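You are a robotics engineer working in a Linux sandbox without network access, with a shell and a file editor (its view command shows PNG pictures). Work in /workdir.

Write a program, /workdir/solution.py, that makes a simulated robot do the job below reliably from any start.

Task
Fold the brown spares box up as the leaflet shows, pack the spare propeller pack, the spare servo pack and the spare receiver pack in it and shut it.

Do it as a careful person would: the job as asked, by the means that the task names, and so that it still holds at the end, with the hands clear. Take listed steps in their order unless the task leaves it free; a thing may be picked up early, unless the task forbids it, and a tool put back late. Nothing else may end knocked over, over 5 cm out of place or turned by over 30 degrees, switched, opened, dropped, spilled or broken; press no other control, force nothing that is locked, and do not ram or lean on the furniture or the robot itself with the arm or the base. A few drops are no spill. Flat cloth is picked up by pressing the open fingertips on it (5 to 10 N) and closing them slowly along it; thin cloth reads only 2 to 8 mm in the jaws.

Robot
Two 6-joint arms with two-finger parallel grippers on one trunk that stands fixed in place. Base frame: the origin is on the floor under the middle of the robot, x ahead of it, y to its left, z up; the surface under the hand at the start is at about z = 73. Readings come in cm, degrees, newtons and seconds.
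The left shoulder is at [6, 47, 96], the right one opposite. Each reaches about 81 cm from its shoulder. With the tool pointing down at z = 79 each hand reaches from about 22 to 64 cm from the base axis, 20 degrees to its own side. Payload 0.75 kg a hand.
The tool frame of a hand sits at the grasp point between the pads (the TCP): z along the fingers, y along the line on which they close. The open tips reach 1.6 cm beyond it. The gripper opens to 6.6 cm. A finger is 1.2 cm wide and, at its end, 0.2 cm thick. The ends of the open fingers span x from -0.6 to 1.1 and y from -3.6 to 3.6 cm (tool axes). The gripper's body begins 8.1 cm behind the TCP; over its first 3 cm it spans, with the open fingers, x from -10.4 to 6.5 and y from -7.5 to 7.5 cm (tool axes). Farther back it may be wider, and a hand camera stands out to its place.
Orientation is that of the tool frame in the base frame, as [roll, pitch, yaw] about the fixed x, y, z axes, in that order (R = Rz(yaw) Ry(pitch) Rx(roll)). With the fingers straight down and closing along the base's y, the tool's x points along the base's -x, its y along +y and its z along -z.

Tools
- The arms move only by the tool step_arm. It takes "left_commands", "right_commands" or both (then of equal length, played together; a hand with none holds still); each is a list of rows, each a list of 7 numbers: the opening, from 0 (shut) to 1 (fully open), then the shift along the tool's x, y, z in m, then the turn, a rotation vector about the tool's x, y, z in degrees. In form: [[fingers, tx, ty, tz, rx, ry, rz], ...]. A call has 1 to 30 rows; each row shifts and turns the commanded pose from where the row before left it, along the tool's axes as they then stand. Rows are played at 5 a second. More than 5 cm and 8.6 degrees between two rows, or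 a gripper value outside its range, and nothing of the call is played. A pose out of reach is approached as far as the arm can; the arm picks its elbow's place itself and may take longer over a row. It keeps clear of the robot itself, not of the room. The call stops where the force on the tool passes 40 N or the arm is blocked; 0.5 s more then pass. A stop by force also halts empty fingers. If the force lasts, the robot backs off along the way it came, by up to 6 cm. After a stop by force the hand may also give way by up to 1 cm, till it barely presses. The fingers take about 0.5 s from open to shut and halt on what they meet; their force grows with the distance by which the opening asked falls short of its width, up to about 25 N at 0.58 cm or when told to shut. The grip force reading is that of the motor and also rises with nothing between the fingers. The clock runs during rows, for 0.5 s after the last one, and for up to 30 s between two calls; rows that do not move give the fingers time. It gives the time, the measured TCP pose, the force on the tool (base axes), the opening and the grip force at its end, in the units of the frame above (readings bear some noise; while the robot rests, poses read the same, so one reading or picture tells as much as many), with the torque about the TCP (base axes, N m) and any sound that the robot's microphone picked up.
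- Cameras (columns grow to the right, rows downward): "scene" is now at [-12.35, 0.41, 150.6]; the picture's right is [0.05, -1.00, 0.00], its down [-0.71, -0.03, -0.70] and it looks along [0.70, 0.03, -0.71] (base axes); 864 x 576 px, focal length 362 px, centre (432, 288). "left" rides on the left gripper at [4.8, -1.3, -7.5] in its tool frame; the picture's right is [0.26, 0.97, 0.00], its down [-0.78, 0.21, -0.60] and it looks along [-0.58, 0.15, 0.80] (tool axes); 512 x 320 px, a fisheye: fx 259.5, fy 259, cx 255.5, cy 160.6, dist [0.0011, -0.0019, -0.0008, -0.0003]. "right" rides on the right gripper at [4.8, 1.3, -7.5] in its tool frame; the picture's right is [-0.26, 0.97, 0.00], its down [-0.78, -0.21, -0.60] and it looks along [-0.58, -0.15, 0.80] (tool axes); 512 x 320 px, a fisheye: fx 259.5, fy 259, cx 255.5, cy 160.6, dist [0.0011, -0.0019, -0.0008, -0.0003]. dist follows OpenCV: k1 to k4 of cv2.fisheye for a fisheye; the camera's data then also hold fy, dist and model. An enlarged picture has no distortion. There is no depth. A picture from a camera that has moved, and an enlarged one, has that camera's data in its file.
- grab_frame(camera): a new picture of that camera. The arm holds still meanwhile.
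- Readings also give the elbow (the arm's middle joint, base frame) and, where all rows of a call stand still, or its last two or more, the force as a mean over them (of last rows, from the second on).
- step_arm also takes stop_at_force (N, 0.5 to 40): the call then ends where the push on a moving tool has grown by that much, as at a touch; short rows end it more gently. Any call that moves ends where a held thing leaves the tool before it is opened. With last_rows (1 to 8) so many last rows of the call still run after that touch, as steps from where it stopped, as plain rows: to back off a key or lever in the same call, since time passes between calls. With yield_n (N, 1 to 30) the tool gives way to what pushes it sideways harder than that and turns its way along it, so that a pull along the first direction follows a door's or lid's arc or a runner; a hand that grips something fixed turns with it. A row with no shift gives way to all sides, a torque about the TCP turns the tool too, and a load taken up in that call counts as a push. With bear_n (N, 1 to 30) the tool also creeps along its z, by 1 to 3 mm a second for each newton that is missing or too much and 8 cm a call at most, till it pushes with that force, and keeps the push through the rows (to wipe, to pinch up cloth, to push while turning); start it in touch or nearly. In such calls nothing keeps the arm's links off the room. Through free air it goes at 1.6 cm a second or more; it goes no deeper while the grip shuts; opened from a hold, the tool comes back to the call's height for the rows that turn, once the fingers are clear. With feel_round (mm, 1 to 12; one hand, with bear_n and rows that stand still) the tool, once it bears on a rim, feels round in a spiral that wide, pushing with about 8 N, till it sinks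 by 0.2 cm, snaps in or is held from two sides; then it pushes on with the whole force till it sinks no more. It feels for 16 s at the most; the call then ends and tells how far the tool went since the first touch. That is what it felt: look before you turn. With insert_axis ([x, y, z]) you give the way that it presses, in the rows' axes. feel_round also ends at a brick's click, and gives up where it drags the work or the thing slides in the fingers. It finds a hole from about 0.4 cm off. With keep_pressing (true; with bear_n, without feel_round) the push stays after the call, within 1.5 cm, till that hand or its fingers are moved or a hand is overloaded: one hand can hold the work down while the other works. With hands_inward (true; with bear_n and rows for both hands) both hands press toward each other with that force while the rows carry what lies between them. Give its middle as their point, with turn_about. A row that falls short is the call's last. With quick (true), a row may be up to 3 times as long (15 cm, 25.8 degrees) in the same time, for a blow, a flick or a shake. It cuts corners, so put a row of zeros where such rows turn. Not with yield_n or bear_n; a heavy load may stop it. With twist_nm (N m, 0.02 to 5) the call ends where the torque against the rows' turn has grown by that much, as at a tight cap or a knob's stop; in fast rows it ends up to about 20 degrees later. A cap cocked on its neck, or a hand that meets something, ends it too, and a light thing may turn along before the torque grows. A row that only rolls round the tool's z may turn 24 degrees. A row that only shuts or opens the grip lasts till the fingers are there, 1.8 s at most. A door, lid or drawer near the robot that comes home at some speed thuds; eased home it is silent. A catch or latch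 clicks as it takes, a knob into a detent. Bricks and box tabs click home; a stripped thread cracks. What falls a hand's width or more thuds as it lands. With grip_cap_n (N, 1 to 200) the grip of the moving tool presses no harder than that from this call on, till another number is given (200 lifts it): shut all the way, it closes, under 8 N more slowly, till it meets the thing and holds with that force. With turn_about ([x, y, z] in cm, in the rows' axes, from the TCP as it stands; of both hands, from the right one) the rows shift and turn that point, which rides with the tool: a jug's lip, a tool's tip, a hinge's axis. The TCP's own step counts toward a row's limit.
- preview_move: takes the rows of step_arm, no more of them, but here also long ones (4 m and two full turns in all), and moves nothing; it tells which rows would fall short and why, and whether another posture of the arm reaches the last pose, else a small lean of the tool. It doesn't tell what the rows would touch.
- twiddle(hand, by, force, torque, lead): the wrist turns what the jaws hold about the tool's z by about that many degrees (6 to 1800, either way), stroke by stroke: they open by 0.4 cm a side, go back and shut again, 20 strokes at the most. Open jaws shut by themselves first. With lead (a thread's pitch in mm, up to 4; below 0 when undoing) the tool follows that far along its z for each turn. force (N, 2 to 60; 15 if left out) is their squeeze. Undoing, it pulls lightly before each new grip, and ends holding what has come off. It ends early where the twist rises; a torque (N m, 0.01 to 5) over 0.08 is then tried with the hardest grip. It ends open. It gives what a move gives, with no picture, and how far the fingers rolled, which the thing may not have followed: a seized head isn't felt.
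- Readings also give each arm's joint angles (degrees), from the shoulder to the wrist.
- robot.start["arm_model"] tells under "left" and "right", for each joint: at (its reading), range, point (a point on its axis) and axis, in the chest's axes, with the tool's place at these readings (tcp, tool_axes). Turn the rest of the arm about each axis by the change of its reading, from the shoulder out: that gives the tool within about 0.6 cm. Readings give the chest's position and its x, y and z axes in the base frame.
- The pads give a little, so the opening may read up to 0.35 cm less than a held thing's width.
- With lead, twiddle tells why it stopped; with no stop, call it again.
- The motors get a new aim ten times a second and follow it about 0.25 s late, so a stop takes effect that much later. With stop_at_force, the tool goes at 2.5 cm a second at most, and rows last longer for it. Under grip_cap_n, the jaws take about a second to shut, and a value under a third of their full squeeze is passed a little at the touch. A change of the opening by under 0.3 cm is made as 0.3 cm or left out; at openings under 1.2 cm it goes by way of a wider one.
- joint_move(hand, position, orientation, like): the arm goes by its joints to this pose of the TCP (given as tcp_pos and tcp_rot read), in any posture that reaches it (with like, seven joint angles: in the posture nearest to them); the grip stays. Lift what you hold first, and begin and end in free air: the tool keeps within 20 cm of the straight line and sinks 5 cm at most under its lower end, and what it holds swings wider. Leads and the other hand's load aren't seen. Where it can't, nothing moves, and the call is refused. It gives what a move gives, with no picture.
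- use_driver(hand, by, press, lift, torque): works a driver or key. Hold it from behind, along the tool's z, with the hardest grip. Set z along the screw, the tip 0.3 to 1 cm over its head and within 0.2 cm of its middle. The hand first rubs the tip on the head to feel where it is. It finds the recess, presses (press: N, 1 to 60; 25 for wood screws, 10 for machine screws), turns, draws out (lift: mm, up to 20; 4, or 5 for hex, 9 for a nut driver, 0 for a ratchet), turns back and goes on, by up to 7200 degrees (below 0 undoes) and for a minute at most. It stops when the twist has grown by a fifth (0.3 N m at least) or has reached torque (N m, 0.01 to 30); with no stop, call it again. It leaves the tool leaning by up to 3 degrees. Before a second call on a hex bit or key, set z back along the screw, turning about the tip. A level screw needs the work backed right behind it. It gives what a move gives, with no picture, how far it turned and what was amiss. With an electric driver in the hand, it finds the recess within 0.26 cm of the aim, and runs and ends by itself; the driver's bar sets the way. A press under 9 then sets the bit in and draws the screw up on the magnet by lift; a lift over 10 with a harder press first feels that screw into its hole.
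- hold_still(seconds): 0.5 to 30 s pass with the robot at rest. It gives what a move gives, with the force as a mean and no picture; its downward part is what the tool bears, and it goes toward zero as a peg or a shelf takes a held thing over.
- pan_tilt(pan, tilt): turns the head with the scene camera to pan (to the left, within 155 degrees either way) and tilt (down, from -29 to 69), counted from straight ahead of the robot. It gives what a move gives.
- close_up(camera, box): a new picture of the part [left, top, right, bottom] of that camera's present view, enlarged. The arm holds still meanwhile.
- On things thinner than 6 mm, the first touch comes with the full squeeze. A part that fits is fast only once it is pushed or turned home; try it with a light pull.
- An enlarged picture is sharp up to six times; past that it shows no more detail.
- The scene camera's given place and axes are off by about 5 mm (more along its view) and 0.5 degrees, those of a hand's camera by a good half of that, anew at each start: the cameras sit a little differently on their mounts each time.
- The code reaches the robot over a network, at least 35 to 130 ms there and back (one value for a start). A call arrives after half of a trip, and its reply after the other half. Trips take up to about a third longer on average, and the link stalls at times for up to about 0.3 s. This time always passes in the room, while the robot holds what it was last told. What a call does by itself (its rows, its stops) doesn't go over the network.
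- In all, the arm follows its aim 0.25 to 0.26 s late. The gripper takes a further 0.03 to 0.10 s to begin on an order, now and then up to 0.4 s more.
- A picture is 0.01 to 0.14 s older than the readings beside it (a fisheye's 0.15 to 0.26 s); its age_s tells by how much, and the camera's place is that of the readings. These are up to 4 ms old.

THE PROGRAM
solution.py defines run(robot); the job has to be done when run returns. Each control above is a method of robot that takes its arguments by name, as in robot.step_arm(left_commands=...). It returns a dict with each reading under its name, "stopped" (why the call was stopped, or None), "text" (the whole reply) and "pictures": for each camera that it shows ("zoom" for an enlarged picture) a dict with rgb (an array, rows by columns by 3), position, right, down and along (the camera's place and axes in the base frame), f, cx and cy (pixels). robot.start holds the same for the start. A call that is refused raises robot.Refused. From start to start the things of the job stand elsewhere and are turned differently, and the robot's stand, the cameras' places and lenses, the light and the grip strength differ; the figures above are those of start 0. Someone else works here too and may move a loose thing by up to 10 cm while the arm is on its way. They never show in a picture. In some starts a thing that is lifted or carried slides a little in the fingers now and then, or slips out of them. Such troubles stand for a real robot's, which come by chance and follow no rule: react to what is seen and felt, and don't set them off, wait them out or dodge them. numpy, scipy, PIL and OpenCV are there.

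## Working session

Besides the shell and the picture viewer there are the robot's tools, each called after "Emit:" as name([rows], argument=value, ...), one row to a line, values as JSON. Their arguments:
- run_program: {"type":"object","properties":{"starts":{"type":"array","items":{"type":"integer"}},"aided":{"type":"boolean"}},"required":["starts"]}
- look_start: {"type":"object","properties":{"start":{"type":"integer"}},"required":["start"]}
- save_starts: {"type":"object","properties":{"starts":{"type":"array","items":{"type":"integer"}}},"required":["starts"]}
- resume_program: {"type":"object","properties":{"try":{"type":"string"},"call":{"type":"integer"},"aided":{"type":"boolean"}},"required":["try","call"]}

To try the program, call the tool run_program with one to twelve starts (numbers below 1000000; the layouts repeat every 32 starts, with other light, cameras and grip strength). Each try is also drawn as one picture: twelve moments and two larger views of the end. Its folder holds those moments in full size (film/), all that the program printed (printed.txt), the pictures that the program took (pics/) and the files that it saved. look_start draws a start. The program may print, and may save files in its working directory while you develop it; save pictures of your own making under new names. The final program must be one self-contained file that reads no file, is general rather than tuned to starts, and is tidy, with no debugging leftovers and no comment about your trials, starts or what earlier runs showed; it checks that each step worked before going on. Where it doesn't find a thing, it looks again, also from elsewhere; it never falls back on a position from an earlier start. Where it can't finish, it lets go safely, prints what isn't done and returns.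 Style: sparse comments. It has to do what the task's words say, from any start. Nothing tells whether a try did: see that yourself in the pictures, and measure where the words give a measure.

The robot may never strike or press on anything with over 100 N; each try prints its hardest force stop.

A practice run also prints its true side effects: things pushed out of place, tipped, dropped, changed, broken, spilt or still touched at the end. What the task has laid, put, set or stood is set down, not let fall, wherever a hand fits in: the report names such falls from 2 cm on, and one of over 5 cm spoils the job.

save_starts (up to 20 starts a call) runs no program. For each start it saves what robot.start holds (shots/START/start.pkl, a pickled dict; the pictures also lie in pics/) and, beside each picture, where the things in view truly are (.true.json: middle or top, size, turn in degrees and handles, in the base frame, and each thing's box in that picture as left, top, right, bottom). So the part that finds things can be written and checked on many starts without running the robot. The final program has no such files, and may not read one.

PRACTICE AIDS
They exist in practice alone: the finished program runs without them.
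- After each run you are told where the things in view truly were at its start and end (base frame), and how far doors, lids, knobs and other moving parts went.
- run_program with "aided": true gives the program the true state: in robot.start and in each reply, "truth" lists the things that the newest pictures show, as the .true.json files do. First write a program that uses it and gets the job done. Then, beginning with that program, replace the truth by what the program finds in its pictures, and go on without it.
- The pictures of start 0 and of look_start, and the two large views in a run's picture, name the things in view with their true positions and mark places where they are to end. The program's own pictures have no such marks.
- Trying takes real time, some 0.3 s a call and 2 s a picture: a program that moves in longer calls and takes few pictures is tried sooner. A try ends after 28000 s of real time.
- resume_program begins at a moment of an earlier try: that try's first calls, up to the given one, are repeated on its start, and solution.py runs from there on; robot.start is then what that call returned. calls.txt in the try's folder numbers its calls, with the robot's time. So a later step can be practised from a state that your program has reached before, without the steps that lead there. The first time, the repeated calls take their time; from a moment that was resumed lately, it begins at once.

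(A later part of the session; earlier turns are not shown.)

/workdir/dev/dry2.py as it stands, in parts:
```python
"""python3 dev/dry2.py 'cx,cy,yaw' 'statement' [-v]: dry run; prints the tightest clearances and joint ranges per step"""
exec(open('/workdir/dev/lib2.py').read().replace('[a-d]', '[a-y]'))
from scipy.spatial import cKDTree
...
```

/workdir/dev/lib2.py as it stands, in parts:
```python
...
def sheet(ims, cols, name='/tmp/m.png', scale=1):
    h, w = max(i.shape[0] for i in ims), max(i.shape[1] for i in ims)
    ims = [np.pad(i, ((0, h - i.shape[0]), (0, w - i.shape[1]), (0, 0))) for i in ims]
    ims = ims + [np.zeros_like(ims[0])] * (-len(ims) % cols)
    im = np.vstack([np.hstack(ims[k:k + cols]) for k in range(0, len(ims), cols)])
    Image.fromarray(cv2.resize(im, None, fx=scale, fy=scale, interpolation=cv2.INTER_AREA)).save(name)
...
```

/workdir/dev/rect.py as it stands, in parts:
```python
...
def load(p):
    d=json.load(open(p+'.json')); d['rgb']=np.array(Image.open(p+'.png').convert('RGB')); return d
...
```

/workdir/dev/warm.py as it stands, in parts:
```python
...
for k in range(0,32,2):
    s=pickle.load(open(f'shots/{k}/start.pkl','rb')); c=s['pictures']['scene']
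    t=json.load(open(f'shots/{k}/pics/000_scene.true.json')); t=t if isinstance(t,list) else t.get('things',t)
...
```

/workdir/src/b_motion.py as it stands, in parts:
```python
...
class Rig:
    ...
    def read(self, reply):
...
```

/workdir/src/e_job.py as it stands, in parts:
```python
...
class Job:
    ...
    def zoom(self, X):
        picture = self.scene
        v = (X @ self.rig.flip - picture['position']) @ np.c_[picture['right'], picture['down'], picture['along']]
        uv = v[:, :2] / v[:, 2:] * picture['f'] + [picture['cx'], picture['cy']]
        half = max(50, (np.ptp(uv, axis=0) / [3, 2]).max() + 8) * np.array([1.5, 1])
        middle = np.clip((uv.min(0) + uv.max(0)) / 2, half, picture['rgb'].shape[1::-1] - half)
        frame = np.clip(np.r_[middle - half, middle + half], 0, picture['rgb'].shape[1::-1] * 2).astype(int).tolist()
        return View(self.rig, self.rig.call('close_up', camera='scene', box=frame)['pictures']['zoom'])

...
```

View /tmp/m.png

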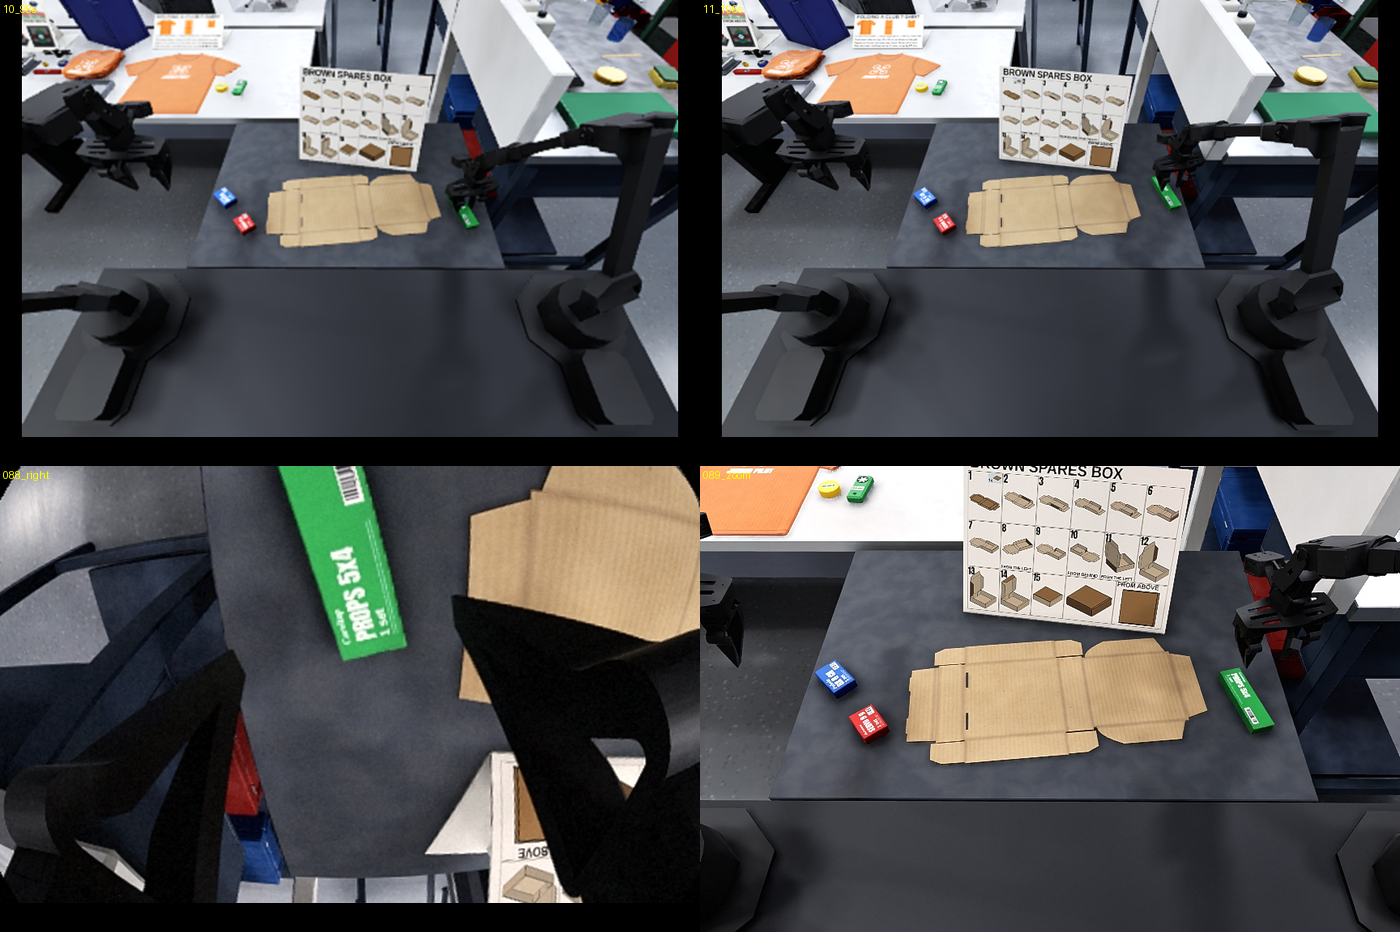

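```bash
cd /workdir; cat > /tmp/t7.py <<'E'
exec(open('/workdir/dev/lib2.py').read())
ims=[]
for k in (1,17,14):
    s=pickle.load(open(f'shots/{k}/start.pkl','rb')); im=s['pictures']['scene']['rgb'][0:300,464:864]
    im=cv2.resize(im,None,fx=1.6,fy=1.6,interpolation=cv2.INTER_CUBIC)
    for u in range(500,864,50): cv2.putText(im,str(u),(int((u-464)*1.6),478),0,.4,(255,255,0),1); im[::8,int((u-464)*1.6)]=(255,0,255)
    for v in range(50,300,50): cv2.putText(im,str(v),(0,int(v*1.6)),0,.4,(255,255,0),1); im[int(v*1.6),::8]=(255,0,255)
    ims.append(im)
sheet(ims,3)
E
python3 /tmp/t7.py
```

```text
(no output)
```

View /tmp/m.png

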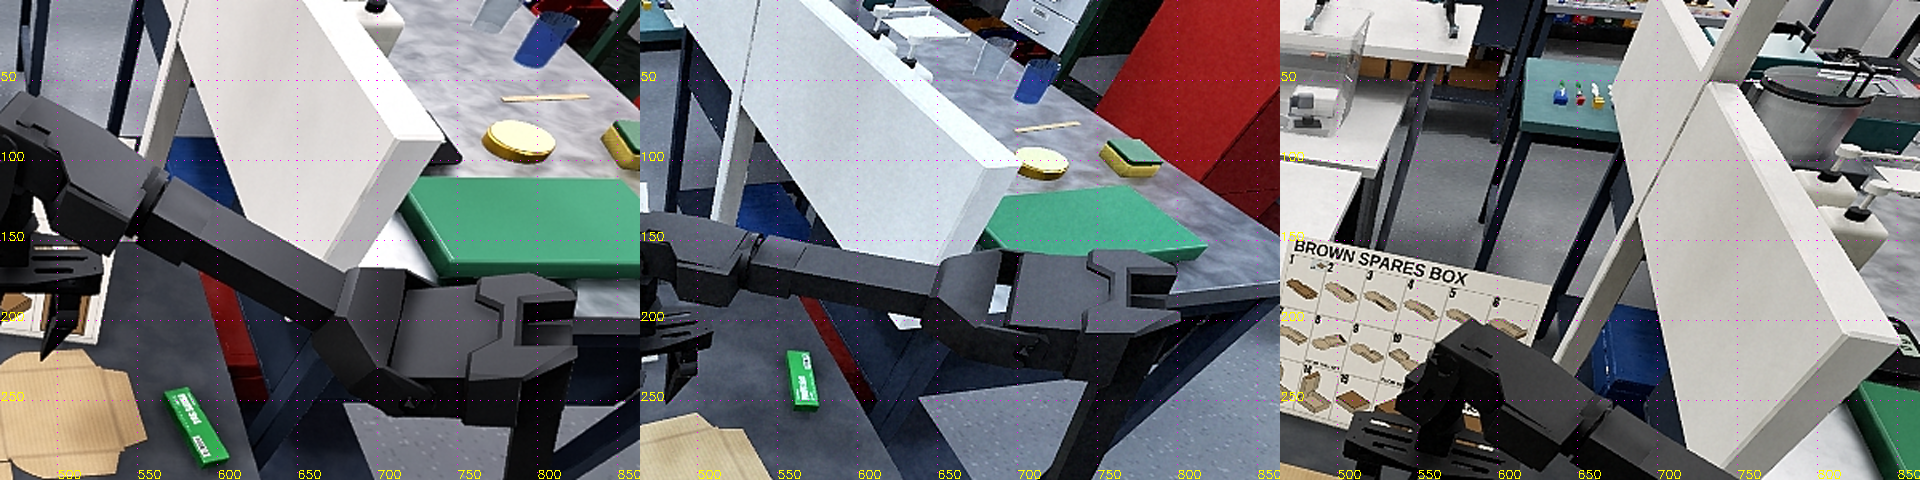

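```bash
cd /workdir; ls; ls src dev runs | tail -80; wc -l src/*.py; cat src/a_kin.py src/b_motion.py
```

```text
__pycache__
bak
dev
pics
runs
shots
solution.py
src
start0
plotcal.py
pnp.py
r.py
r2.py
rect.py
rect2.py
scan.py
see.py
tops.py
tray.py
warm.py

runs:
003_start0
004_start0
005_start0
006_start0
007_start0
008_start2
009_start2
010_start1
011_start1
012_start1
013_start1
014_start1
015_start1
016_start1
017_start1
018_start1
019_start1
020_start1
021_start1
022_start1
023_start1
024_start1
025_start1
026_start1
027_start1
028_start1
029_start1
030_start1
031_start1
032_start1
033_start1
034_start1
035_start1
036_start1
037_start1
038_start1
039_start1
040_start1
041_start1
042_start1
043_start1
044_start1
045_start1
046_start1
047_start1
048_start1
049_start1
050_start1
051_start1
052_start1
053_start1
054_start1
055_start1
056_start1
057_start1
057_start2
058_start1

src:
a_kin.py
b_motion.py
c_blank.py
d_see.py
e_job.py
f_fold.py
g_back.py
h_pack.py
   69 src/a_kin.py
  180 src/b_motion.py
   84 src/c_blank.py
  296 src/d_see.py
  133 src/e_job.py
  237 src/f_fold.py
  134 src/g_back.py
  229 src/h_pack.py
 1362 total
import re

import cv2
import numpy as np
from scipy.spatial.transform import Rotation as Rot

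UPPER, FORE, HAND, BEND = 30.585, 30.0, 19.97, np.radians(11.23)
TOOL = np.array([[0, 0, 1.], [0, 1, 0], [-1, 0, 0]])
LIMITS = np.radians([[-175, 175], [-104, 70], [2, 178], [-175, 175], [-105, 126], [-175, 175]])


def rx(a):
    c, s = np.cos(a), np.sin(a)
    return np.array([[1, 0, 0], [0, c, -s], [0, s, c]])


def ry(a):
    c, s = np.cos(a), np.sin(a)
    return np.array([[c, 0, s], [0, 1, 0], [-s, 0, c]])


def rz(a):
    c, s = np.cos(a), np.sin(a)
    return np.array([[c, -s, 0], [s, c, 0], [0, 0, 1]])


def wrap(a):
    return (a + np.pi) % (2 * np.pi) - np.pi


class Chain:
    def __init__(self, shoulder):
        self.s = np.array(shoulder, float)

    def fk(self, q, jac=False):
        A = rz(q[0])
        elbow = self.s + A @ ry(q[1] + BEND) @ [0, 0, UPPER]
        B = A @ ry(q[1] + q[2] - np.pi / 2)
        wrist = elbow + B[:, 0] * FORE
        C = B @ rx(q[3])
        D = C @ ry(q[4])
        p = wrist + D[:, 0] * HAND
        R = D @ rx(q[5]) @ TOOL
        if not jac:
            return p, R
        axes = np.array([[0, 0, 1], A[:, 1], A[:, 1], B[:, 0], C[:, 1], D[:, 0]])
        pts = np.array([self.s, self.s, elbow, wrist, wrist, wrist])
        return p, R, np.vstack([np.cross(axes, p - pts).T, axes.T])

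    def ik(self, p, R, near=None):
        w = p - R[:, 2] * HAND - self.s
        d = np.linalg.norm(w)
        if d > UPPER + FORE - 0.02:
            return None
        q0 = np.arctan2(w[1], w[0])
        up = np.arctan2(w[2], np.hypot(w[0], w[1]))
        a = np.arccos((UPPER ** 2 + d * d - FORE ** 2) / (2 * UPPER * d))
        b = np.arccos((FORE ** 2 + d * d - UPPER ** 2) / (2 * FORE * d))
        q1 = np.pi / 2 - up - a - BEND
        q2 = b - up - q1 + np.pi / 2
        M = (rz(q0) @ ry(b - up)).T @ R @ TOOL.T
        q4 = np.arccos(np.clip(M[0, 0], -1, 1))
        q3, q5 = np.arctan2(M[1, 0], -M[2, 0]), np.arctan2(M[0, 1], M[0, 2])
        q = np.array([q0, q1, q2, q3, q4, q5])
        if near is not None:
            f = np.array([q0, q1, q2, wrap(q3 + np.pi), -q4, wrap(q5 + np.pi)])
            if np.abs(f - near).sum() < np.abs(q - near).sum():
                return f
        return q


TIP, JAW, OPEN = np.array([0.25, 0, 1.6]), 3.3, 6.6
STIFF = np.array([72, 225, 240, 58, 85, 20])
UP, NONE = np.array([0, 0, 1.]), np.zeros(3)


class Stuck(Exception):
    pass


def unit(v):
    return np.asarray(v, float) / np.linalg.norm(v)


def tan(degrees):
    return np.tan(np.radians(degrees))


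def sincos(degrees):
    return np.sin(np.radians(degrees)), np.cos(np.radians(degrees))


def spin(axis, degrees):
    return Rot.from_rotvec(unit(axis) * np.radians(degrees)).as_matrix()


def tool(along, across):
    z = unit(along)
    y = unit(np.asarray(across, float) - z * (z @ across))
    return np.c_[np.cross(y, z), y, z]


def turn_between(A, B):
    return Rot.from_matrix(A.T @ B).as_rotvec()


class Hand:
    """Plans in true fingertip poses; commands allow for joint offsets, sag, friction and a wanted push."""

    def __init__(self, side, name):
        self.side, self.name = side, name
        self.chain = Chain([6, 47 * side, 96])
        self.signs = np.array([-side, 1, 1, -side, 1, -side])
        self.fix = np.zeros(15)  # shift and turn of the camera, joint offsets, shift of the shoulder
        self.cmd = self.tip = self.R = self.q = None
        self.lead, self.force, self.grip = np.zeros(6), NONE, 1.0

    def corrected(self, q, p, R, fix):
        (p0, R0), (p1, R1) = self.chain.fk(q), self.chain.fk(q + np.radians(fix[6:12]))
        return p1 + fix[12:] + R1 @ R0.T @ (p - p0), R1 @ R0.T @ R

    def joints(self, tip, R, near=None):
        q = self.chain.ik(tip - R @ TIP - self.fix[12:], R, near)
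        if q is None:
            raise Stuck(f'the {self.name} hand cannot reach {np.round(tip)}')
        return q - np.radians(self.fix[6:12])

    def finger(self, which):
        return self.at + self.facing[:, 1] * which * self.gap / 2

    def sag(self, q):
        _, R, J = self.chain.fk(q, True)
        lever = J[2] + np.cross(J[3:].T, -12 * R[:, 2])[:, 2]
        return np.radians(lever * [0, 0.025, 0.016, 0.1, 0.06, 0]), lever, R, J

    def command(self, q, force):
        sag, lever, R, J = self.sag(q)
        band = np.radians([0.27, 0.014 * abs(lever[1]), 0.34, 0.12, 0.15, 0.12])
        self.lead = np.clip(self.lead + 4 * (q - self.q), -band, band)
        self.q = q
        aim = q + sag + self.lead + (J[:3] + np.cross(J[3:].T, R @ TIP).T).T @ force / 100 / STIFF
        if (aim < LIMITS[:, 0]).any() or (aim > LIMITS[:, 1]).any():
            raise Stuck(f'the {self.name} arm is at the end of a joint')
        return self.chain.fk(aim)

    def restart(self, q, tip, R):
        self.q, self.tip, self.R, self.lead, self.force = q, tip, R, np.zeros(6), NONE
        self.cmd = self.command(q, NONE)

    def rows(self, path):
        out = []
        for w in path:
            R, force, grip = w.get('R', self.R), w.get('force', self.force), w.get('grip', self.grip)
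            tip = w.get('tip', self.tip) - R[:, 1] * w.get('finger', 0) * JAW * grip
            t0, R0, f0, g0 = self.tip, self.R, self.force, self.grip
            turn = turn_between(R0, R)
            n = max(np.linalg.norm(tip - t0) * 5 / w.get('speed', 10), np.degrees(np.linalg.norm(turn)) / 6.5,
                    np.linalg.norm(force - f0) / 3, w.get('rows', 1))
            for s in np.linspace(0, 1, int(np.ceil(n - 1e-6)) + 1)[1:]:
                q = self.joints(t0 + (tip - t0) * s, R0 @ Rot.from_rotvec(turn * s).as_matrix(), self.q)
                out.append((g0 + (grip - g0) * s, *self.command(q, f0 + (force - f0) * s)))
            self.tip, self.R, self.force, self.grip = tip, R, force, grip
        return out


def relative_rows(start, poses, flip):
    rows, (p0, R0) = [], start
    for grip, p, R in poses:
        step, turn = p - p0, turn_between(R0, R)
        m = int(np.ceil(max(np.linalg.norm(step) / 4.8, np.degrees(np.linalg.norm(turn)) / 8.4, 1e-6)))
        for _ in range(m):
            shift, roll = flip @ R0.T @ step / m / 100, flip[1, 1] * flip @ np.degrees(turn / m)
            rows.append([float(v) for v in (np.clip(grip, 0, 1), *shift, *roll)])
            R0 = R0 @ Rot.from_rotvec(turn / m).as_matrix()
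        p0 = p
    return rows


class Rig:
    """Hand A works at the front of the box, B at the lid. With mirrored, left and right swap."""

    def __init__(self, robot, reply, mirrored=False):
        self.robot, self.clicks = robot, 0
        self.flip = np.diag([1., -1 if mirrored else 1, 1])
        self.hands = self.A, self.B = [Hand(side, 'left' if side * self.flip[1, 1] > 0 else 'right') for side in (1, -1)]
        self.head = np.zeros(6)
        self.read(reply)
        self.sync()

    def call(self, control, **arguments):
        try:
            reply = getattr(self.robot, control)(**arguments)
        except self.robot.Refused as refusal:
            raise Stuck(f'{control} was refused: {refusal}') from None
        self.read(reply)
        return reply

    def read(self, reply):
        self.last, M = reply, self.flip
        self.clicks += reply['text'].count('click')
        for h in self.hands:
            if h.name + '_tcp_pos' in reply:
                h.now = np.radians(np.delete(reply[h.name + '_joint angles'], 2)) * h.signs
                R = M @ Rot.from_euler('xyz', reply[h.name + '_tcp_rot'], degrees=True).as_matrix() @ M
                p, h.facing = h.corrected(h.now, M @ reply[h.name + '_tcp_pos'], R, h.fix)
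                h.at, h.gap = p + h.facing @ TIP, reply[h.name + '_finger_gap']
                h.felt = M @ reply.get(h.name + '_mean force', reply[h.name + '_wrist_force'])

    def sync(self):
        self.read(dict(self.last, text=''))
        for h in self.hands:
            h.restart(h.now, h.at, h.facing)

    def jump(self, h, tip, R, finger=0, **_):
        tip = tip - R[:, 1] * finger * JAW
        h.restart(h.joints(tip, R), tip, R)
        (p, R), M = h.cmd, self.flip
        reply = self.call('joint_move', hand=h.name, position=(M @ p).tolist(), orientation=Rot.from_matrix(M @ R @ M).as_euler('xyz', degrees=True).tolist(),
                          like=np.insert(np.degrees(h.q) * h.signs, 2, 0).tolist())
        if reply['stopped']:
            raise Stuck(reply['stopped'])

    def move(self, a=(), b=()):
        poses = {h: h.rows(path) for h, path in zip(self.hands, (a, b)) if len(path) or h.force.any()}
        n = max(map(len, poses.values()))
        for h, p in poses.items():
            p += [p[-1] if p else (h.grip, *h.cmd)] * (n - len(p))
        k = 0
        while k < n:
            for size in range(min(30, n - k), 0, -1):
                rows = {h: relative_rows(h.cmd, p[k:k + size], self.flip) for h, p in poses.items()}
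                count = max(map(len, rows.values()))
                if count <= 30:
                    break
            reply = self.call('step_arm', **{h.name + '_commands': r + [[r[-1][0]] + [0] * 6] * (count - len(r)) for h, r in rows.items()})
            stopped = reply['stopped'] or next((line for line in reply['text'].splitlines() if 'out of reach' in line), '')
            if 'left the tool' in stopped:
                for h in poses:
                    h.cmd = h.chain.fk(h.now + h.sag(h.now)[0])
                k += max(1, min(size, int(re.search(r'row (\d+)', stopped)[1])) - 1)
            elif stopped:
                raise Stuck(stopped)
            else:
                k += size
                for h, p in poses.items():
                    h.cmd = p[k - 1][1:]

    def go(self, h, path, other=()):
        self.move(*((path, other) if h is self.A else (other, path)))
```

```bash
cd /workdir; cat src/c_blank.py src/d_see.py
```

```text
TABLE, CARD = 73.0, 0.3


def blank_panels():
    """name: (parent, a point of the crease, its axis, outline), in the flat blank's axes: x to the right, y to the lid."""
    X, Y = np.eye(3)[:2]

    def both(*half):
        return [*half, *((-x, y) for x, y in half[::-1])]
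    panels = {
        'base': (None, None, None, both((8.65, -9.15), (8.65, 9.15))),
        'front': ('base', (0, -9.15), -X, both((8.8, -13.85), (8.8, -9.15))),
        'top': ('front', (0, -13.85), -X, both((8.5, -14.55), (8.5, -13.85))),
        'inner': ('top', (0, -14.55), -X, both((3.15, -19.15), (3.3, -19.45), (6.3, -19.45), (6.45, -19.15), (8.1, -19.15), (8.4, -14.55))),
        'back': ('base', (0, 9.15), X, both((8.65, 9.15), (8.65, 13.85))),
        'lid': ('back', (0, 13.85), X, both((8.25, 13.85), (8.25, 31.15))),
        'flap': ('lid', (0, 31.15), X, both((7.7, 31.15), (6.55, 34.9)))}
    for s in (1, -1):
        for name, parent, point, axis, outline in (
                ('side', 'base', (8.65, 0), -s * Y, [(8.65, -8.85), (13.4, -8.85), (13.4, 8.8), (8.65, 8.8)]),
                ('front ear', ('side', s), (0, -8.85), -X, [(8.9, -14.92), (12.1, -14.92), (13.15, -12.9), (13.15, -8.85), (8.9, -8.85)]),
                ('back ear', ('side', s), (0, 8.8), X, [(9, 8.8), (13.17, 8.8), (13.17, 12.25), (12.15, 14.15), (9, 14.15)]),
                ('wing', 'lid', (8.25, 0), -s * Y, [(8.25, 14.45), (9.05, 14.6), (9.85, 15.15), (10.95, 16.45), (12.1, 18.6), (12.1, 28.9), (8.25, 30.3)])):
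            panels[name, s] = (parent, (point[0] * s, point[1]), axis, [(x * s, y) for x, y in outline[::s]])
    return panels


def rim_samples(step=.55):
    rows = []
    for k, outline in enumerate(OUTLINES):
        for a, b in zip(outline, np.roll(outline, -1, 0)):
            length, t = np.linalg.norm(b - a), unit(b - a)
            n = round(length / step) if length > .5 else 0
            rows += [(k, *(a + (b - a) * (i + .5) / n), CARD / 2, *t, 0, t[1], -t[0], 0, 0, 0, 1) for i in range(n)]
    rows = np.array(rows)
    return rows[:, 0].astype(int), rows[:, 1:].reshape(-1, 4, 3)


PANELS = blank_panels()
NAMES = list(PANELS)
OUTLINES = [np.array(panel[3], float) for panel in PANELS.values()]
RIM_PANEL, RIM = rim_samples()  # for each sample: point, tangent, outward normal, face normal


def shape_of(pose, angles):
    """Each panel's turn and shift, for the base at pose (x, y, yaw) and the creases at these angles."""
    placed = {'base': (rz(np.radians(pose[2])), np.array([pose[0], pose[1], TABLE]))}
    for name in NAMES[1:]:
        parent, point, axis, _ = PANELS[name]
        R, t = placed[parent]
        S, c = (rx(np.radians(angles.get(name, 0)) * axis[0]) if axis[0] else ry(np.radians(angles.get(name, 0)) * axis[1])), np.array([*point, CARD / 2])
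        placed[name] = (R @ S, t + R @ (c - S @ c))
    return [np.array(part) for part in zip(*placed.values())]


def points(shape, panel, local):
    return np.einsum('nij,nj->ni', shape[0][panel], local) + shape[1][panel]


def corners(shape):
    return [np.c_[outline, np.full(len(outline), CARD / 2)] @ R.T + t for outline, R, t in zip(OUTLINES, *shape)]


def inside(outline, xy):
    (xa, ya), (xb, yb) = outline.T[..., None], np.roll(outline, -1, 0).T[..., None]
    x, y = xy.T
    return (((ya > y) != (yb > y)) & (x < xa + (y - ya) * (xb - xa) / (yb - ya + 1e-12))).sum(0) % 2 == 1


def cast(shape, eye, X):
    """How far beyond X each ray from the eye first meets card."""
    far = np.linalg.norm(X - eye, axis=1)
    depth = np.full(len(X), np.inf)
    for outline, R, t in zip(OUTLINES, *shape):
        o, d = (eye - t) @ R, (X - eye) @ R / far[:, None]
        for z in (0, CARD / 2, CARD):
            s = (z - o[2]) / (d[:, 2] + 1e-12)
            xy = o[:2] + d[:, :2] * s[:, None]
            near = np.flatnonzero((s > 0) & (s < depth) & (xy > outline.min(0)).all(1) & (xy < outline.max(0)).all(1))
            near = near[inside(outline, xy[near])]
            depth[near] = s[near]
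    return depth - far


def block(*spans):
    return np.stack(np.meshgrid(*spans), -1).reshape(-1, 3).astype(float)


def arm_parts(h, fingers_only=False):
    """Convex parts of an arm as it stands."""
    levels = [block((x0, x1), (0, y), [z]) for z, x0, x1, y in ((1.6, -.3, .8, .25), (-1.5, -1.4, 1.8, 1.3), (-4.6, -2.6, 3.1, 2.7), (-7.3, -2.6, 3.1, 2.7))]
    parts = [(np.vstack(levels[k:k + 2]) + [0, h.gap / 2, 0]) * [1, s, 1] for k in range(3) for s in (1, -1)]
    if not fingers_only:
        parts += [block((-4.3, 2.3), (-7.5, 7.5), (-7.3, -11)), block((-11, 1.5), (-2.5, 2.5), (-9.5, -14)),
                  block((2, 6.5), (-2.6, 2.6), (-6.4, -10)), block((-3, 3), (-3, 3), (-11, -23))]
    parts = [h.at + (part - TIP) @ h.facing.T for part in parts]
    if not fingers_only:
        forearm = rz(h.now[0]) @ ry(h.now[1] + h.now[2] - np.pi / 2)
        parts.append(h.at - h.facing[:, 2] * (HAND + TIP[2]) + block((-FORE - 3, 0), (-4, 4), (-4, 4)) @ forearm.T)
    return parts


class View:
    def __init__(self, rig, picture, hand=None):
        self.rgb = rgb = picture['rgb'].astype(np.float32)
        self.size, grey = np.array(rgb.shape[1::-1]), rgb.mean(2)
        self.yellow = cv2.GaussianBlur(rgb[..., :2].min(2) - rgb[..., 2], (0, 0), .8)
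        self.card = self.yellow + cv2.GaussianBlur(grey, (0, 0), .8) / 4
        self.light = cv2.GaussianBlur(np.log(grey + 12), (0, 0), .8)
        self.f = np.array([picture['f'], picture.get('fy', picture['f'])])
        self.c, self.dist = np.array([picture['cx'], picture['cy']]), picture.get('dist')
        axes = Rot.from_matrix(np.c_[picture['right'], picture['down'], picture['along']]).as_matrix()
        self.read = rig.flip @ picture['position'], rig.flip @ axes
        self.hand, self.q = hand, hand and hand.now
        self.place(hand.fix if hand else rig.head)
        self.hidden = np.zeros(grey.shape, np.uint8)
        for h in rig.hands:
            for part in arm_parts(h, h is hand):
                if h is hand or ((part - self.p) @ self.R[:, 2]).max() > 0:
                    hull = cv2.convexHull(np.clip(self.project(part), -3000, 3000).astype(np.int32))
                    cv2.polylines(cv2.fillConvexPoly(self.hidden, hull, 1), [hull], True, 1, 12)

    def place(self, fix):
        p, R = self.hand.corrected(self.q, *self.read, fix) if self.hand else self.read
        self.p, self.R = p + R @ fix[:3], R @ Rot.from_rotvec(fix[3:6], degrees=True).as_matrix()

    def project(self, X):
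        v = (X - self.p) @ self.R
        if self.dist is None:
            return v[..., :2] / np.maximum(v[..., 2:], 1e-3) * self.f + self.c
        r = np.linalg.norm(v[..., :2], axis=-1, keepdims=True) + 1e-9
        t = np.arctan2(r, v[..., 2:])
        t = t * (1 + sum(k * np.minimum(t, 1.5) ** (2 * i + 2) for i, k in enumerate(self.dist)))
        return v[..., :2] / r * t * self.f + self.c

    def ground(self, uv, z):
        """Where the ray through a pixel comes down to height z."""
        m = (uv - self.c) / self.f
        r = np.linalg.norm(m) + 1e-9
        ray = self.R @ ([*m, 1] if self.dist is None else [*m / r * np.sin(r), np.cos(r)])
        return self.p + ray * (z - self.p[2]) / ray[2] if ray[2] < -.1 else None

    def sample(self, image, uv):
        flat = uv.reshape(len(uv), -1, 2).astype(np.float32)
        values = cv2.remap(image, flat[..., 0], flat[..., 1], cv2.INTER_LINEAR, borderMode=cv2.BORDER_REPLICATE)
        return values.reshape(uv.shape[:-1] + image.shape[2:])

    def shows(self, uv):
        k = np.clip(uv, 0, self.size - 1).astype(int)
        return ((uv > 3) & (uv < self.size - 4)).all(-1) & (self.hidden[k[..., 1], k[..., 0]] == 0)


class Edges:
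    """Finds the card's rim in a view, within reach (cm) of where the shape puts it.

    Against the table it shows as a step in colour, against other card as the dashed line of the cut flutes."""

    def __init__(self, shape, view, reach, panels=None):
        i = np.arange(len(RIM)) if panels is None else np.flatnonzero(np.isin(RIM_PANEL, panels))
        X = points(shape, RIM_PANEL[i], RIM[i, 0])
        i, X = (part[view.shows(view.project(X))] for part in (i, X))
        T, N, F = np.einsum('nij,nkj->kni', shape[0][RIM_PANEL[i]], RIM[i, 1:])
        ray = (X - view.p) / np.linalg.norm(X - view.p, axis=1)[:, None]
        cut = -(N * ray).sum(1)
        face = np.sign(cut * (F * ray).sum(1))[:, None]
        out = np.cross(T, ray)
        out *= np.sign((out * (N + face * F)).sum(1))[:, None] / np.linalg.norm(out, axis=1)[:, None]
        depth = cast(shape, view.p, np.vstack([X + face * F * CARD / 2 + out * d for d in (.03, .2, .45)])).reshape(3, -1)
        dashed = np.isfinite(depth[1])
        local = RIM[i, 0] + face * ~dashed[:, None] * UP * CARD / 2
        X = points(shape, RIM_PANEL[i], local)
        uv = view.project(X)
        t = (view.project(X + .1 * T) - uv) * 10
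        n = t[:, ::-1] * [1, -1] / np.linalg.norm(t, axis=1)[:, None]
        scale = ((view.project(X + .1 * out) - uv) * n).sum(1) * 10
        n, scale = n * np.sign(scale)[:, None], np.abs(scale)
        keep = (depth[:2] > .25).all(0) & np.where(dashed, cut * CARD * scale > 2, np.isinf(depth[2]))
        i, local, uv, t, n, scale, dashed = (part[keep] for part in (i, local, uv, t, n, scale, dashed))
        step = n * np.maximum(reach * scale / 8, .5)[:, None]
        offset, found = self.search(view, uv, step, t, dashed) if len(i) else (np.zeros(0), np.zeros(0, bool))
        goal = uv + step * offset[:, None]
        self.view, self.expected, self.seen = view, RIM_PANEL[i], found & view.shows(goal)
        self.panel, self.local, self.goal, self.normal = (part[self.seen] for part in (RIM_PANEL[i], local, goal, n / scale[:, None]))
        self.uv, self.dashed, self.index = uv, dashed, i

    @staticmethod
    def search(view, uv, step, t, dashed):
        k = np.arange(-11, 12)
        patch = uv[:, None, None] + step[:, None, None] * k[:, None, None] + t[:, None, None] * np.linspace(-.4, .4, 9)[:, None]
        card, rough = view.sample(view.card, patch).max(2), view.sample(view.light, patch).std(2)
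        drop = (card[:, :-4] + card[:, 1:-3] - card[:, 3:-1] - card[:, 4:]) / 2
        ridge = (rough[:, 1:-3] + rough[:, 2:-2] + rough[:, 3:-1]) / 3 - rough.min(1)[:, None]
        strength, k = np.where(dashed[:, None], ridge / .12, drop / 11), k[2:-2]
        best = (strength * (1 - .4 * (k / 9) ** 2))[:, 1:-1].argmax(1) + 1
        a, b, c = (strength[np.arange(len(uv)), best + j] for j in (-1, 0, 1))
        return k[best] + np.clip((a - c) / (2 * np.minimum(a - 2 * b + c, -1e-3)), -1, 1), (b > 1) & (b > .95 * np.maximum(a, c))

    def errors(self, shape):
        return ((self.view.project(points(shape, self.panel, self.local)) - self.goal) * self.normal).sum(1)


def solve(residual, x, spread, rounds=4):
    """Gauss-Newton with a robust loss, and a prior of that spread around zero."""
    for _ in range(rounds):
        r = residual(x)
        J = np.array([residual(x + d) - r for d in np.diag(spread * 1e-3)]).T * 1e3
        w = 1 / (1 + r * r)
        x = x - np.linalg.solve(J.T @ (J * w[:, None]) + np.eye(len(x)), J.T @ (w * r) + x / spread) * spread
    return x


CELL = .5
GRID = np.stack([*np.meshgrid(np.arange(10, 85, CELL), np.arange(-65, 65, CELL), indexing='ij')], -1)


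def from_above(view, image):
    uv = view.project(np.dstack([GRID, np.full(GRID.shape[:2], TABLE)]))
    return view.sample(image, uv), view.shows(uv)


def fill(canvas, xy, origin):
    return cv2.fillPoly(canvas, [np.round((xy[:, :2] - origin)[:, ::-1] / CELL * 8).astype(np.int32)], 1, shift=3)


class Box:
    def __init__(self):
        self.pose, self.angles = np.array([42., 0, 180]), dict.fromkeys(NAMES[1:], 0.)

    def frame(self):
        R, c = rz(np.radians(self.pose[2])), np.array([*self.pose[:2], TABLE])
        return (lambda x, y, z=0: c + R @ [x, y, z]), R[:, 0], R[:, 1]

    def shape(self):
        return shape_of(self.pose, self.angles)

    def sweep(self, view):
        """Tries the silhouette all over the table."""
        yellow, shown = from_above(view, view.yellow)
        votes = np.where(shown, np.where(yellow > 22, 1, -1), 0).astype(np.float32)
        best, centre = -np.inf, self.pose[:2]
        for yaw in range(0, 360, 3):
            stamp = np.zeros((181, 181), np.float32)
            for X in corners(shape_of([*centre, yaw], self.angles)):
                fill(stamp, view.p + (X - view.p) * (view.p[2] - TABLE) / (view.p[2] - X[:, 2:]), centre - 90 * CELL)
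            _, score, _, (col, row) = cv2.minMaxLoc(cv2.filter2D(votes, -1, stamp, borderType=cv2.BORDER_CONSTANT))
            if score > best:
                best, self.pose = score, np.array([*GRID[row, col], yaw])

    def scan(self, views, name, low, high):
        """Tries a crease at all angles from low to high."""
        moved = [k for k, n in enumerate(NAMES) if name in (n, PANELS[n][0])]
        angles = np.arange(low, high + .1, 1.5 if name in ('back', 'lid') else 3)

        def score(angle):
            shape = shape_of(self.pose, {**self.angles, name: angle})
            found = [Edges(shape, view, .3, moved) for view in views]
            return sum(np.exp(-(e.errors(shape) / .25) ** 2).sum() - .3 * len(e.seen) for e in found)
        self.angles[name] = max(angles, key=score)

    def fit(self, views, reaches=(.6, .4, .25), creases=True):
        """Fits the pose and the bent creases, and tells what share of the rim lies where it should."""
        free = [name for name, angle in self.angles.items() if angle and creases]
        pose, angles = self.pose, np.array([self.angles[name] for name in free])
        x, spread = np.zeros(3 + len(free)), np.array([1, 1, 3] + [3.] * len(free))

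        def shape(x):
            return shape_of(pose + x[:3], {**self.angles, **dict(zip(free, angles + x[3:]))})

        def residual(x):
            trial = shape(x)
            return np.concatenate([e.errors(trial) for e in found]) / (reach / 3)
        for reach in reaches:
            found = [Edges(shape(x), view, reach) for view in views]
            x = solve(residual, x, spread, 3)
        self.pose = pose + x[:3]
        self.angles.update(zip(free, angles + x[3:]))
        self.found = found
        return (np.abs(residual(x)) < 2).sum() / max(40, sum(len(e.seen) for e in found))


def register(shape, view):
    """The rim in a hand's picture whose camera may be several degrees off, or None."""
    x = view.hand.fix[:6]

    def residual(x):
        view.place(np.r_[x, view.hand.fix[6:]])
        return edges.errors(shape) / (reach / 4)
    for reach in (3, 2.5, 1.5, .8, .4, .25, .25):
        view.place(np.r_[x, view.hand.fix[6:]])
        edges = Edges(shape, view, reach)
        x = solve(residual, x, np.array([1.5, 1.5, 1.5, 4, 4, 4]), 3)
    good = (np.abs(residual(x)) < 2).sum()
    return edges if good > max(50, .65 * len(edges.seen)) else None


def adjust(rig, box, found):
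    """Fits the joint offsets, the cameras' mounts and the blank's pose to the rim as all the pictures show it."""
    pose, (A, B) = box.pose, rig.hands

    def residual(x):
        shape, fixes = shape_of(pose + x[:3], {}), {None: x[3:9], A: x[9:24], B: x[24:]}
        for e in found:
            e.view.place(fixes[e.view.hand])
        return np.concatenate([e.errors(shape) for e in found]) / width
    x = np.r_[0, 0, 0, rig.head, A.fix, B.fix]
    spread = np.r_[1, 1, 2, [.6] * 6, ([.25] * 6 + [1.5] * 3 + [4] * 3 + [.25] * 3) * 2]
    for width in (.6, .2):
        x = solve(residual, x, spread)
    box.pose, rig.head, A.fix, B.fix = pose + x[:3], x[3:9], x[9:24], x[24:]
    return np.median(np.abs(residual(x))) * width


class Pack:
    def __init__(self, name, size, channel):
        self.name, self.size, self.channel, self.pose = name, np.array(size), channel, None

    def axes(self, pose=None):
        x, y, yaw = self.pose if pose is None else pose
        return np.array([x, y, TABLE]), rz(np.radians(yaw))

    def corners(self, pose=None):
        c, R = self.axes(pose)
        return c + (block((-.5, .5), (-.5, .5), (0, 1)) * self.size) @ R.T

    def find(self, view, floor=0):
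        """Fits the pack to each patch of its colour, and takes the best if it matches."""
        rgb = cv2.GaussianBlur(view.rgb, (0, 0), .6)
        r, g, b = rgb.transpose(2, 0, 1)
        excess = (.7 * r - np.maximum(g, b), .85 * g - np.maximum(r, b), .75 * b - np.maximum(r, .75 * g))[self.channel]
        mask = (excess > 12) & (view.hidden == 0)
        _, labels, stats, middles = cv2.connectedComponentsWithStats(cv2.dilate(mask.astype(np.uint8), np.ones((5, 5))))
        turns = np.arange(24) * np.pi / 12
        ways, best = np.array([np.cos(turns), np.sin(turns)]), (.25, None)
        for k in np.argsort(-stats[1:, 4])[:8] + 1:
            centre = view.ground(middles[k], TABLE + floor + 1.5)
            if centre is None or not (15 < centre[0] < 80 and abs(centre[1]) < 62):
                continue
            scale = view.f[0] / np.linalg.norm(centre - view.p)
            pixels = np.argwhere(mask & (labels == k))[:, ::-1]
            if not .3 < len(pixels) / scale ** 2 / self.size[:2].prod() < 2:
                continue
            support = (pixels @ ways).max(0)

            def misfit(x, yaw):
                gaps = ((view.project(self.corners(x + [*centre[:2], yaw]) + floor * UP) @ ways).max(0) - support) / scale
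                return gaps - np.clip(gaps.mean(), -.25, .15)
            for yaw in sorted(range(0, 180, 15), key=lambda yaw: np.abs(misfit(NONE, yaw)).sum())[:3]:
                x = solve(lambda x: misfit(x, yaw) / .3, NONE, np.array([3, 3, 30.]), 6)
                best = min(best, (np.abs(misfit(x, yaw)).mean(), x + [*centre[:2], yaw]), key=lambda fit: fit[0])
        self.misfit = best[0]
        if best[1] is not None:
            self.pose = best[1]
        return best[1] is not None


class Table:
    """Where the top ends and where the leaflet stands."""

    def __init__(self, view, spots):
        rgb, shown = from_above(view, view.rgb)
        card = from_above(view, view.yellow)[0] > 22
        light, plain = np.log(rgb + 12), shown & (cv2.dilate(card.astype(np.uint8), np.ones((7, 7))) == 0)
        x, y = GRID[:, 0, 0], GRID[0, :, 1]

        def first_step(light, plain, places, known):
            steps = np.ma.array(light[3:] - light[:-3], mask=~(plain[3:] & plain[:-3])[..., None].repeat(3, 2))
            edge = np.linalg.norm(np.ma.median(steps, 1).filled(0), axis=1)
            beyond = (places[1:-2] > known) & (places[1:-2] < known + 25) & (edge > .04)
            return places[1:-2][beyond & (edge > .4 * edge[beyond].max())].min() if beyond.any() else known + 2
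        rows = (x > 30) & (x < 60)
        self.left, self.right = (s * first_step(light[rows].swapaxes(0, 1), plain[rows].T, s * y, (s * spots[:, 1]).max() + 1) for s in (1, -1))
        across = (y < self.left) & (y > self.right)
        self.near = -first_step(light[:, across], plain[:, across], -x, 1 - spots[:, 0].min())
        self.top = (x > self.near)[:, None] & across
        grey = rgb.mean(2)
        white = (grey > .6 * np.median(grey[card]) + .4 * np.median(grey[rows][:, across])) & ~card & shown & self.top & (x > 52)[:, None]
        _, labels, stats, _ = cv2.connectedComponentsWithStats(cv2.morphologyEx(white.astype(np.uint8), cv2.MORPH_OPEN, np.ones((3, 3))))
        self.leaflet = np.isin(labels, 1 + np.flatnonzero(stats[1:, 4] > 120))
```

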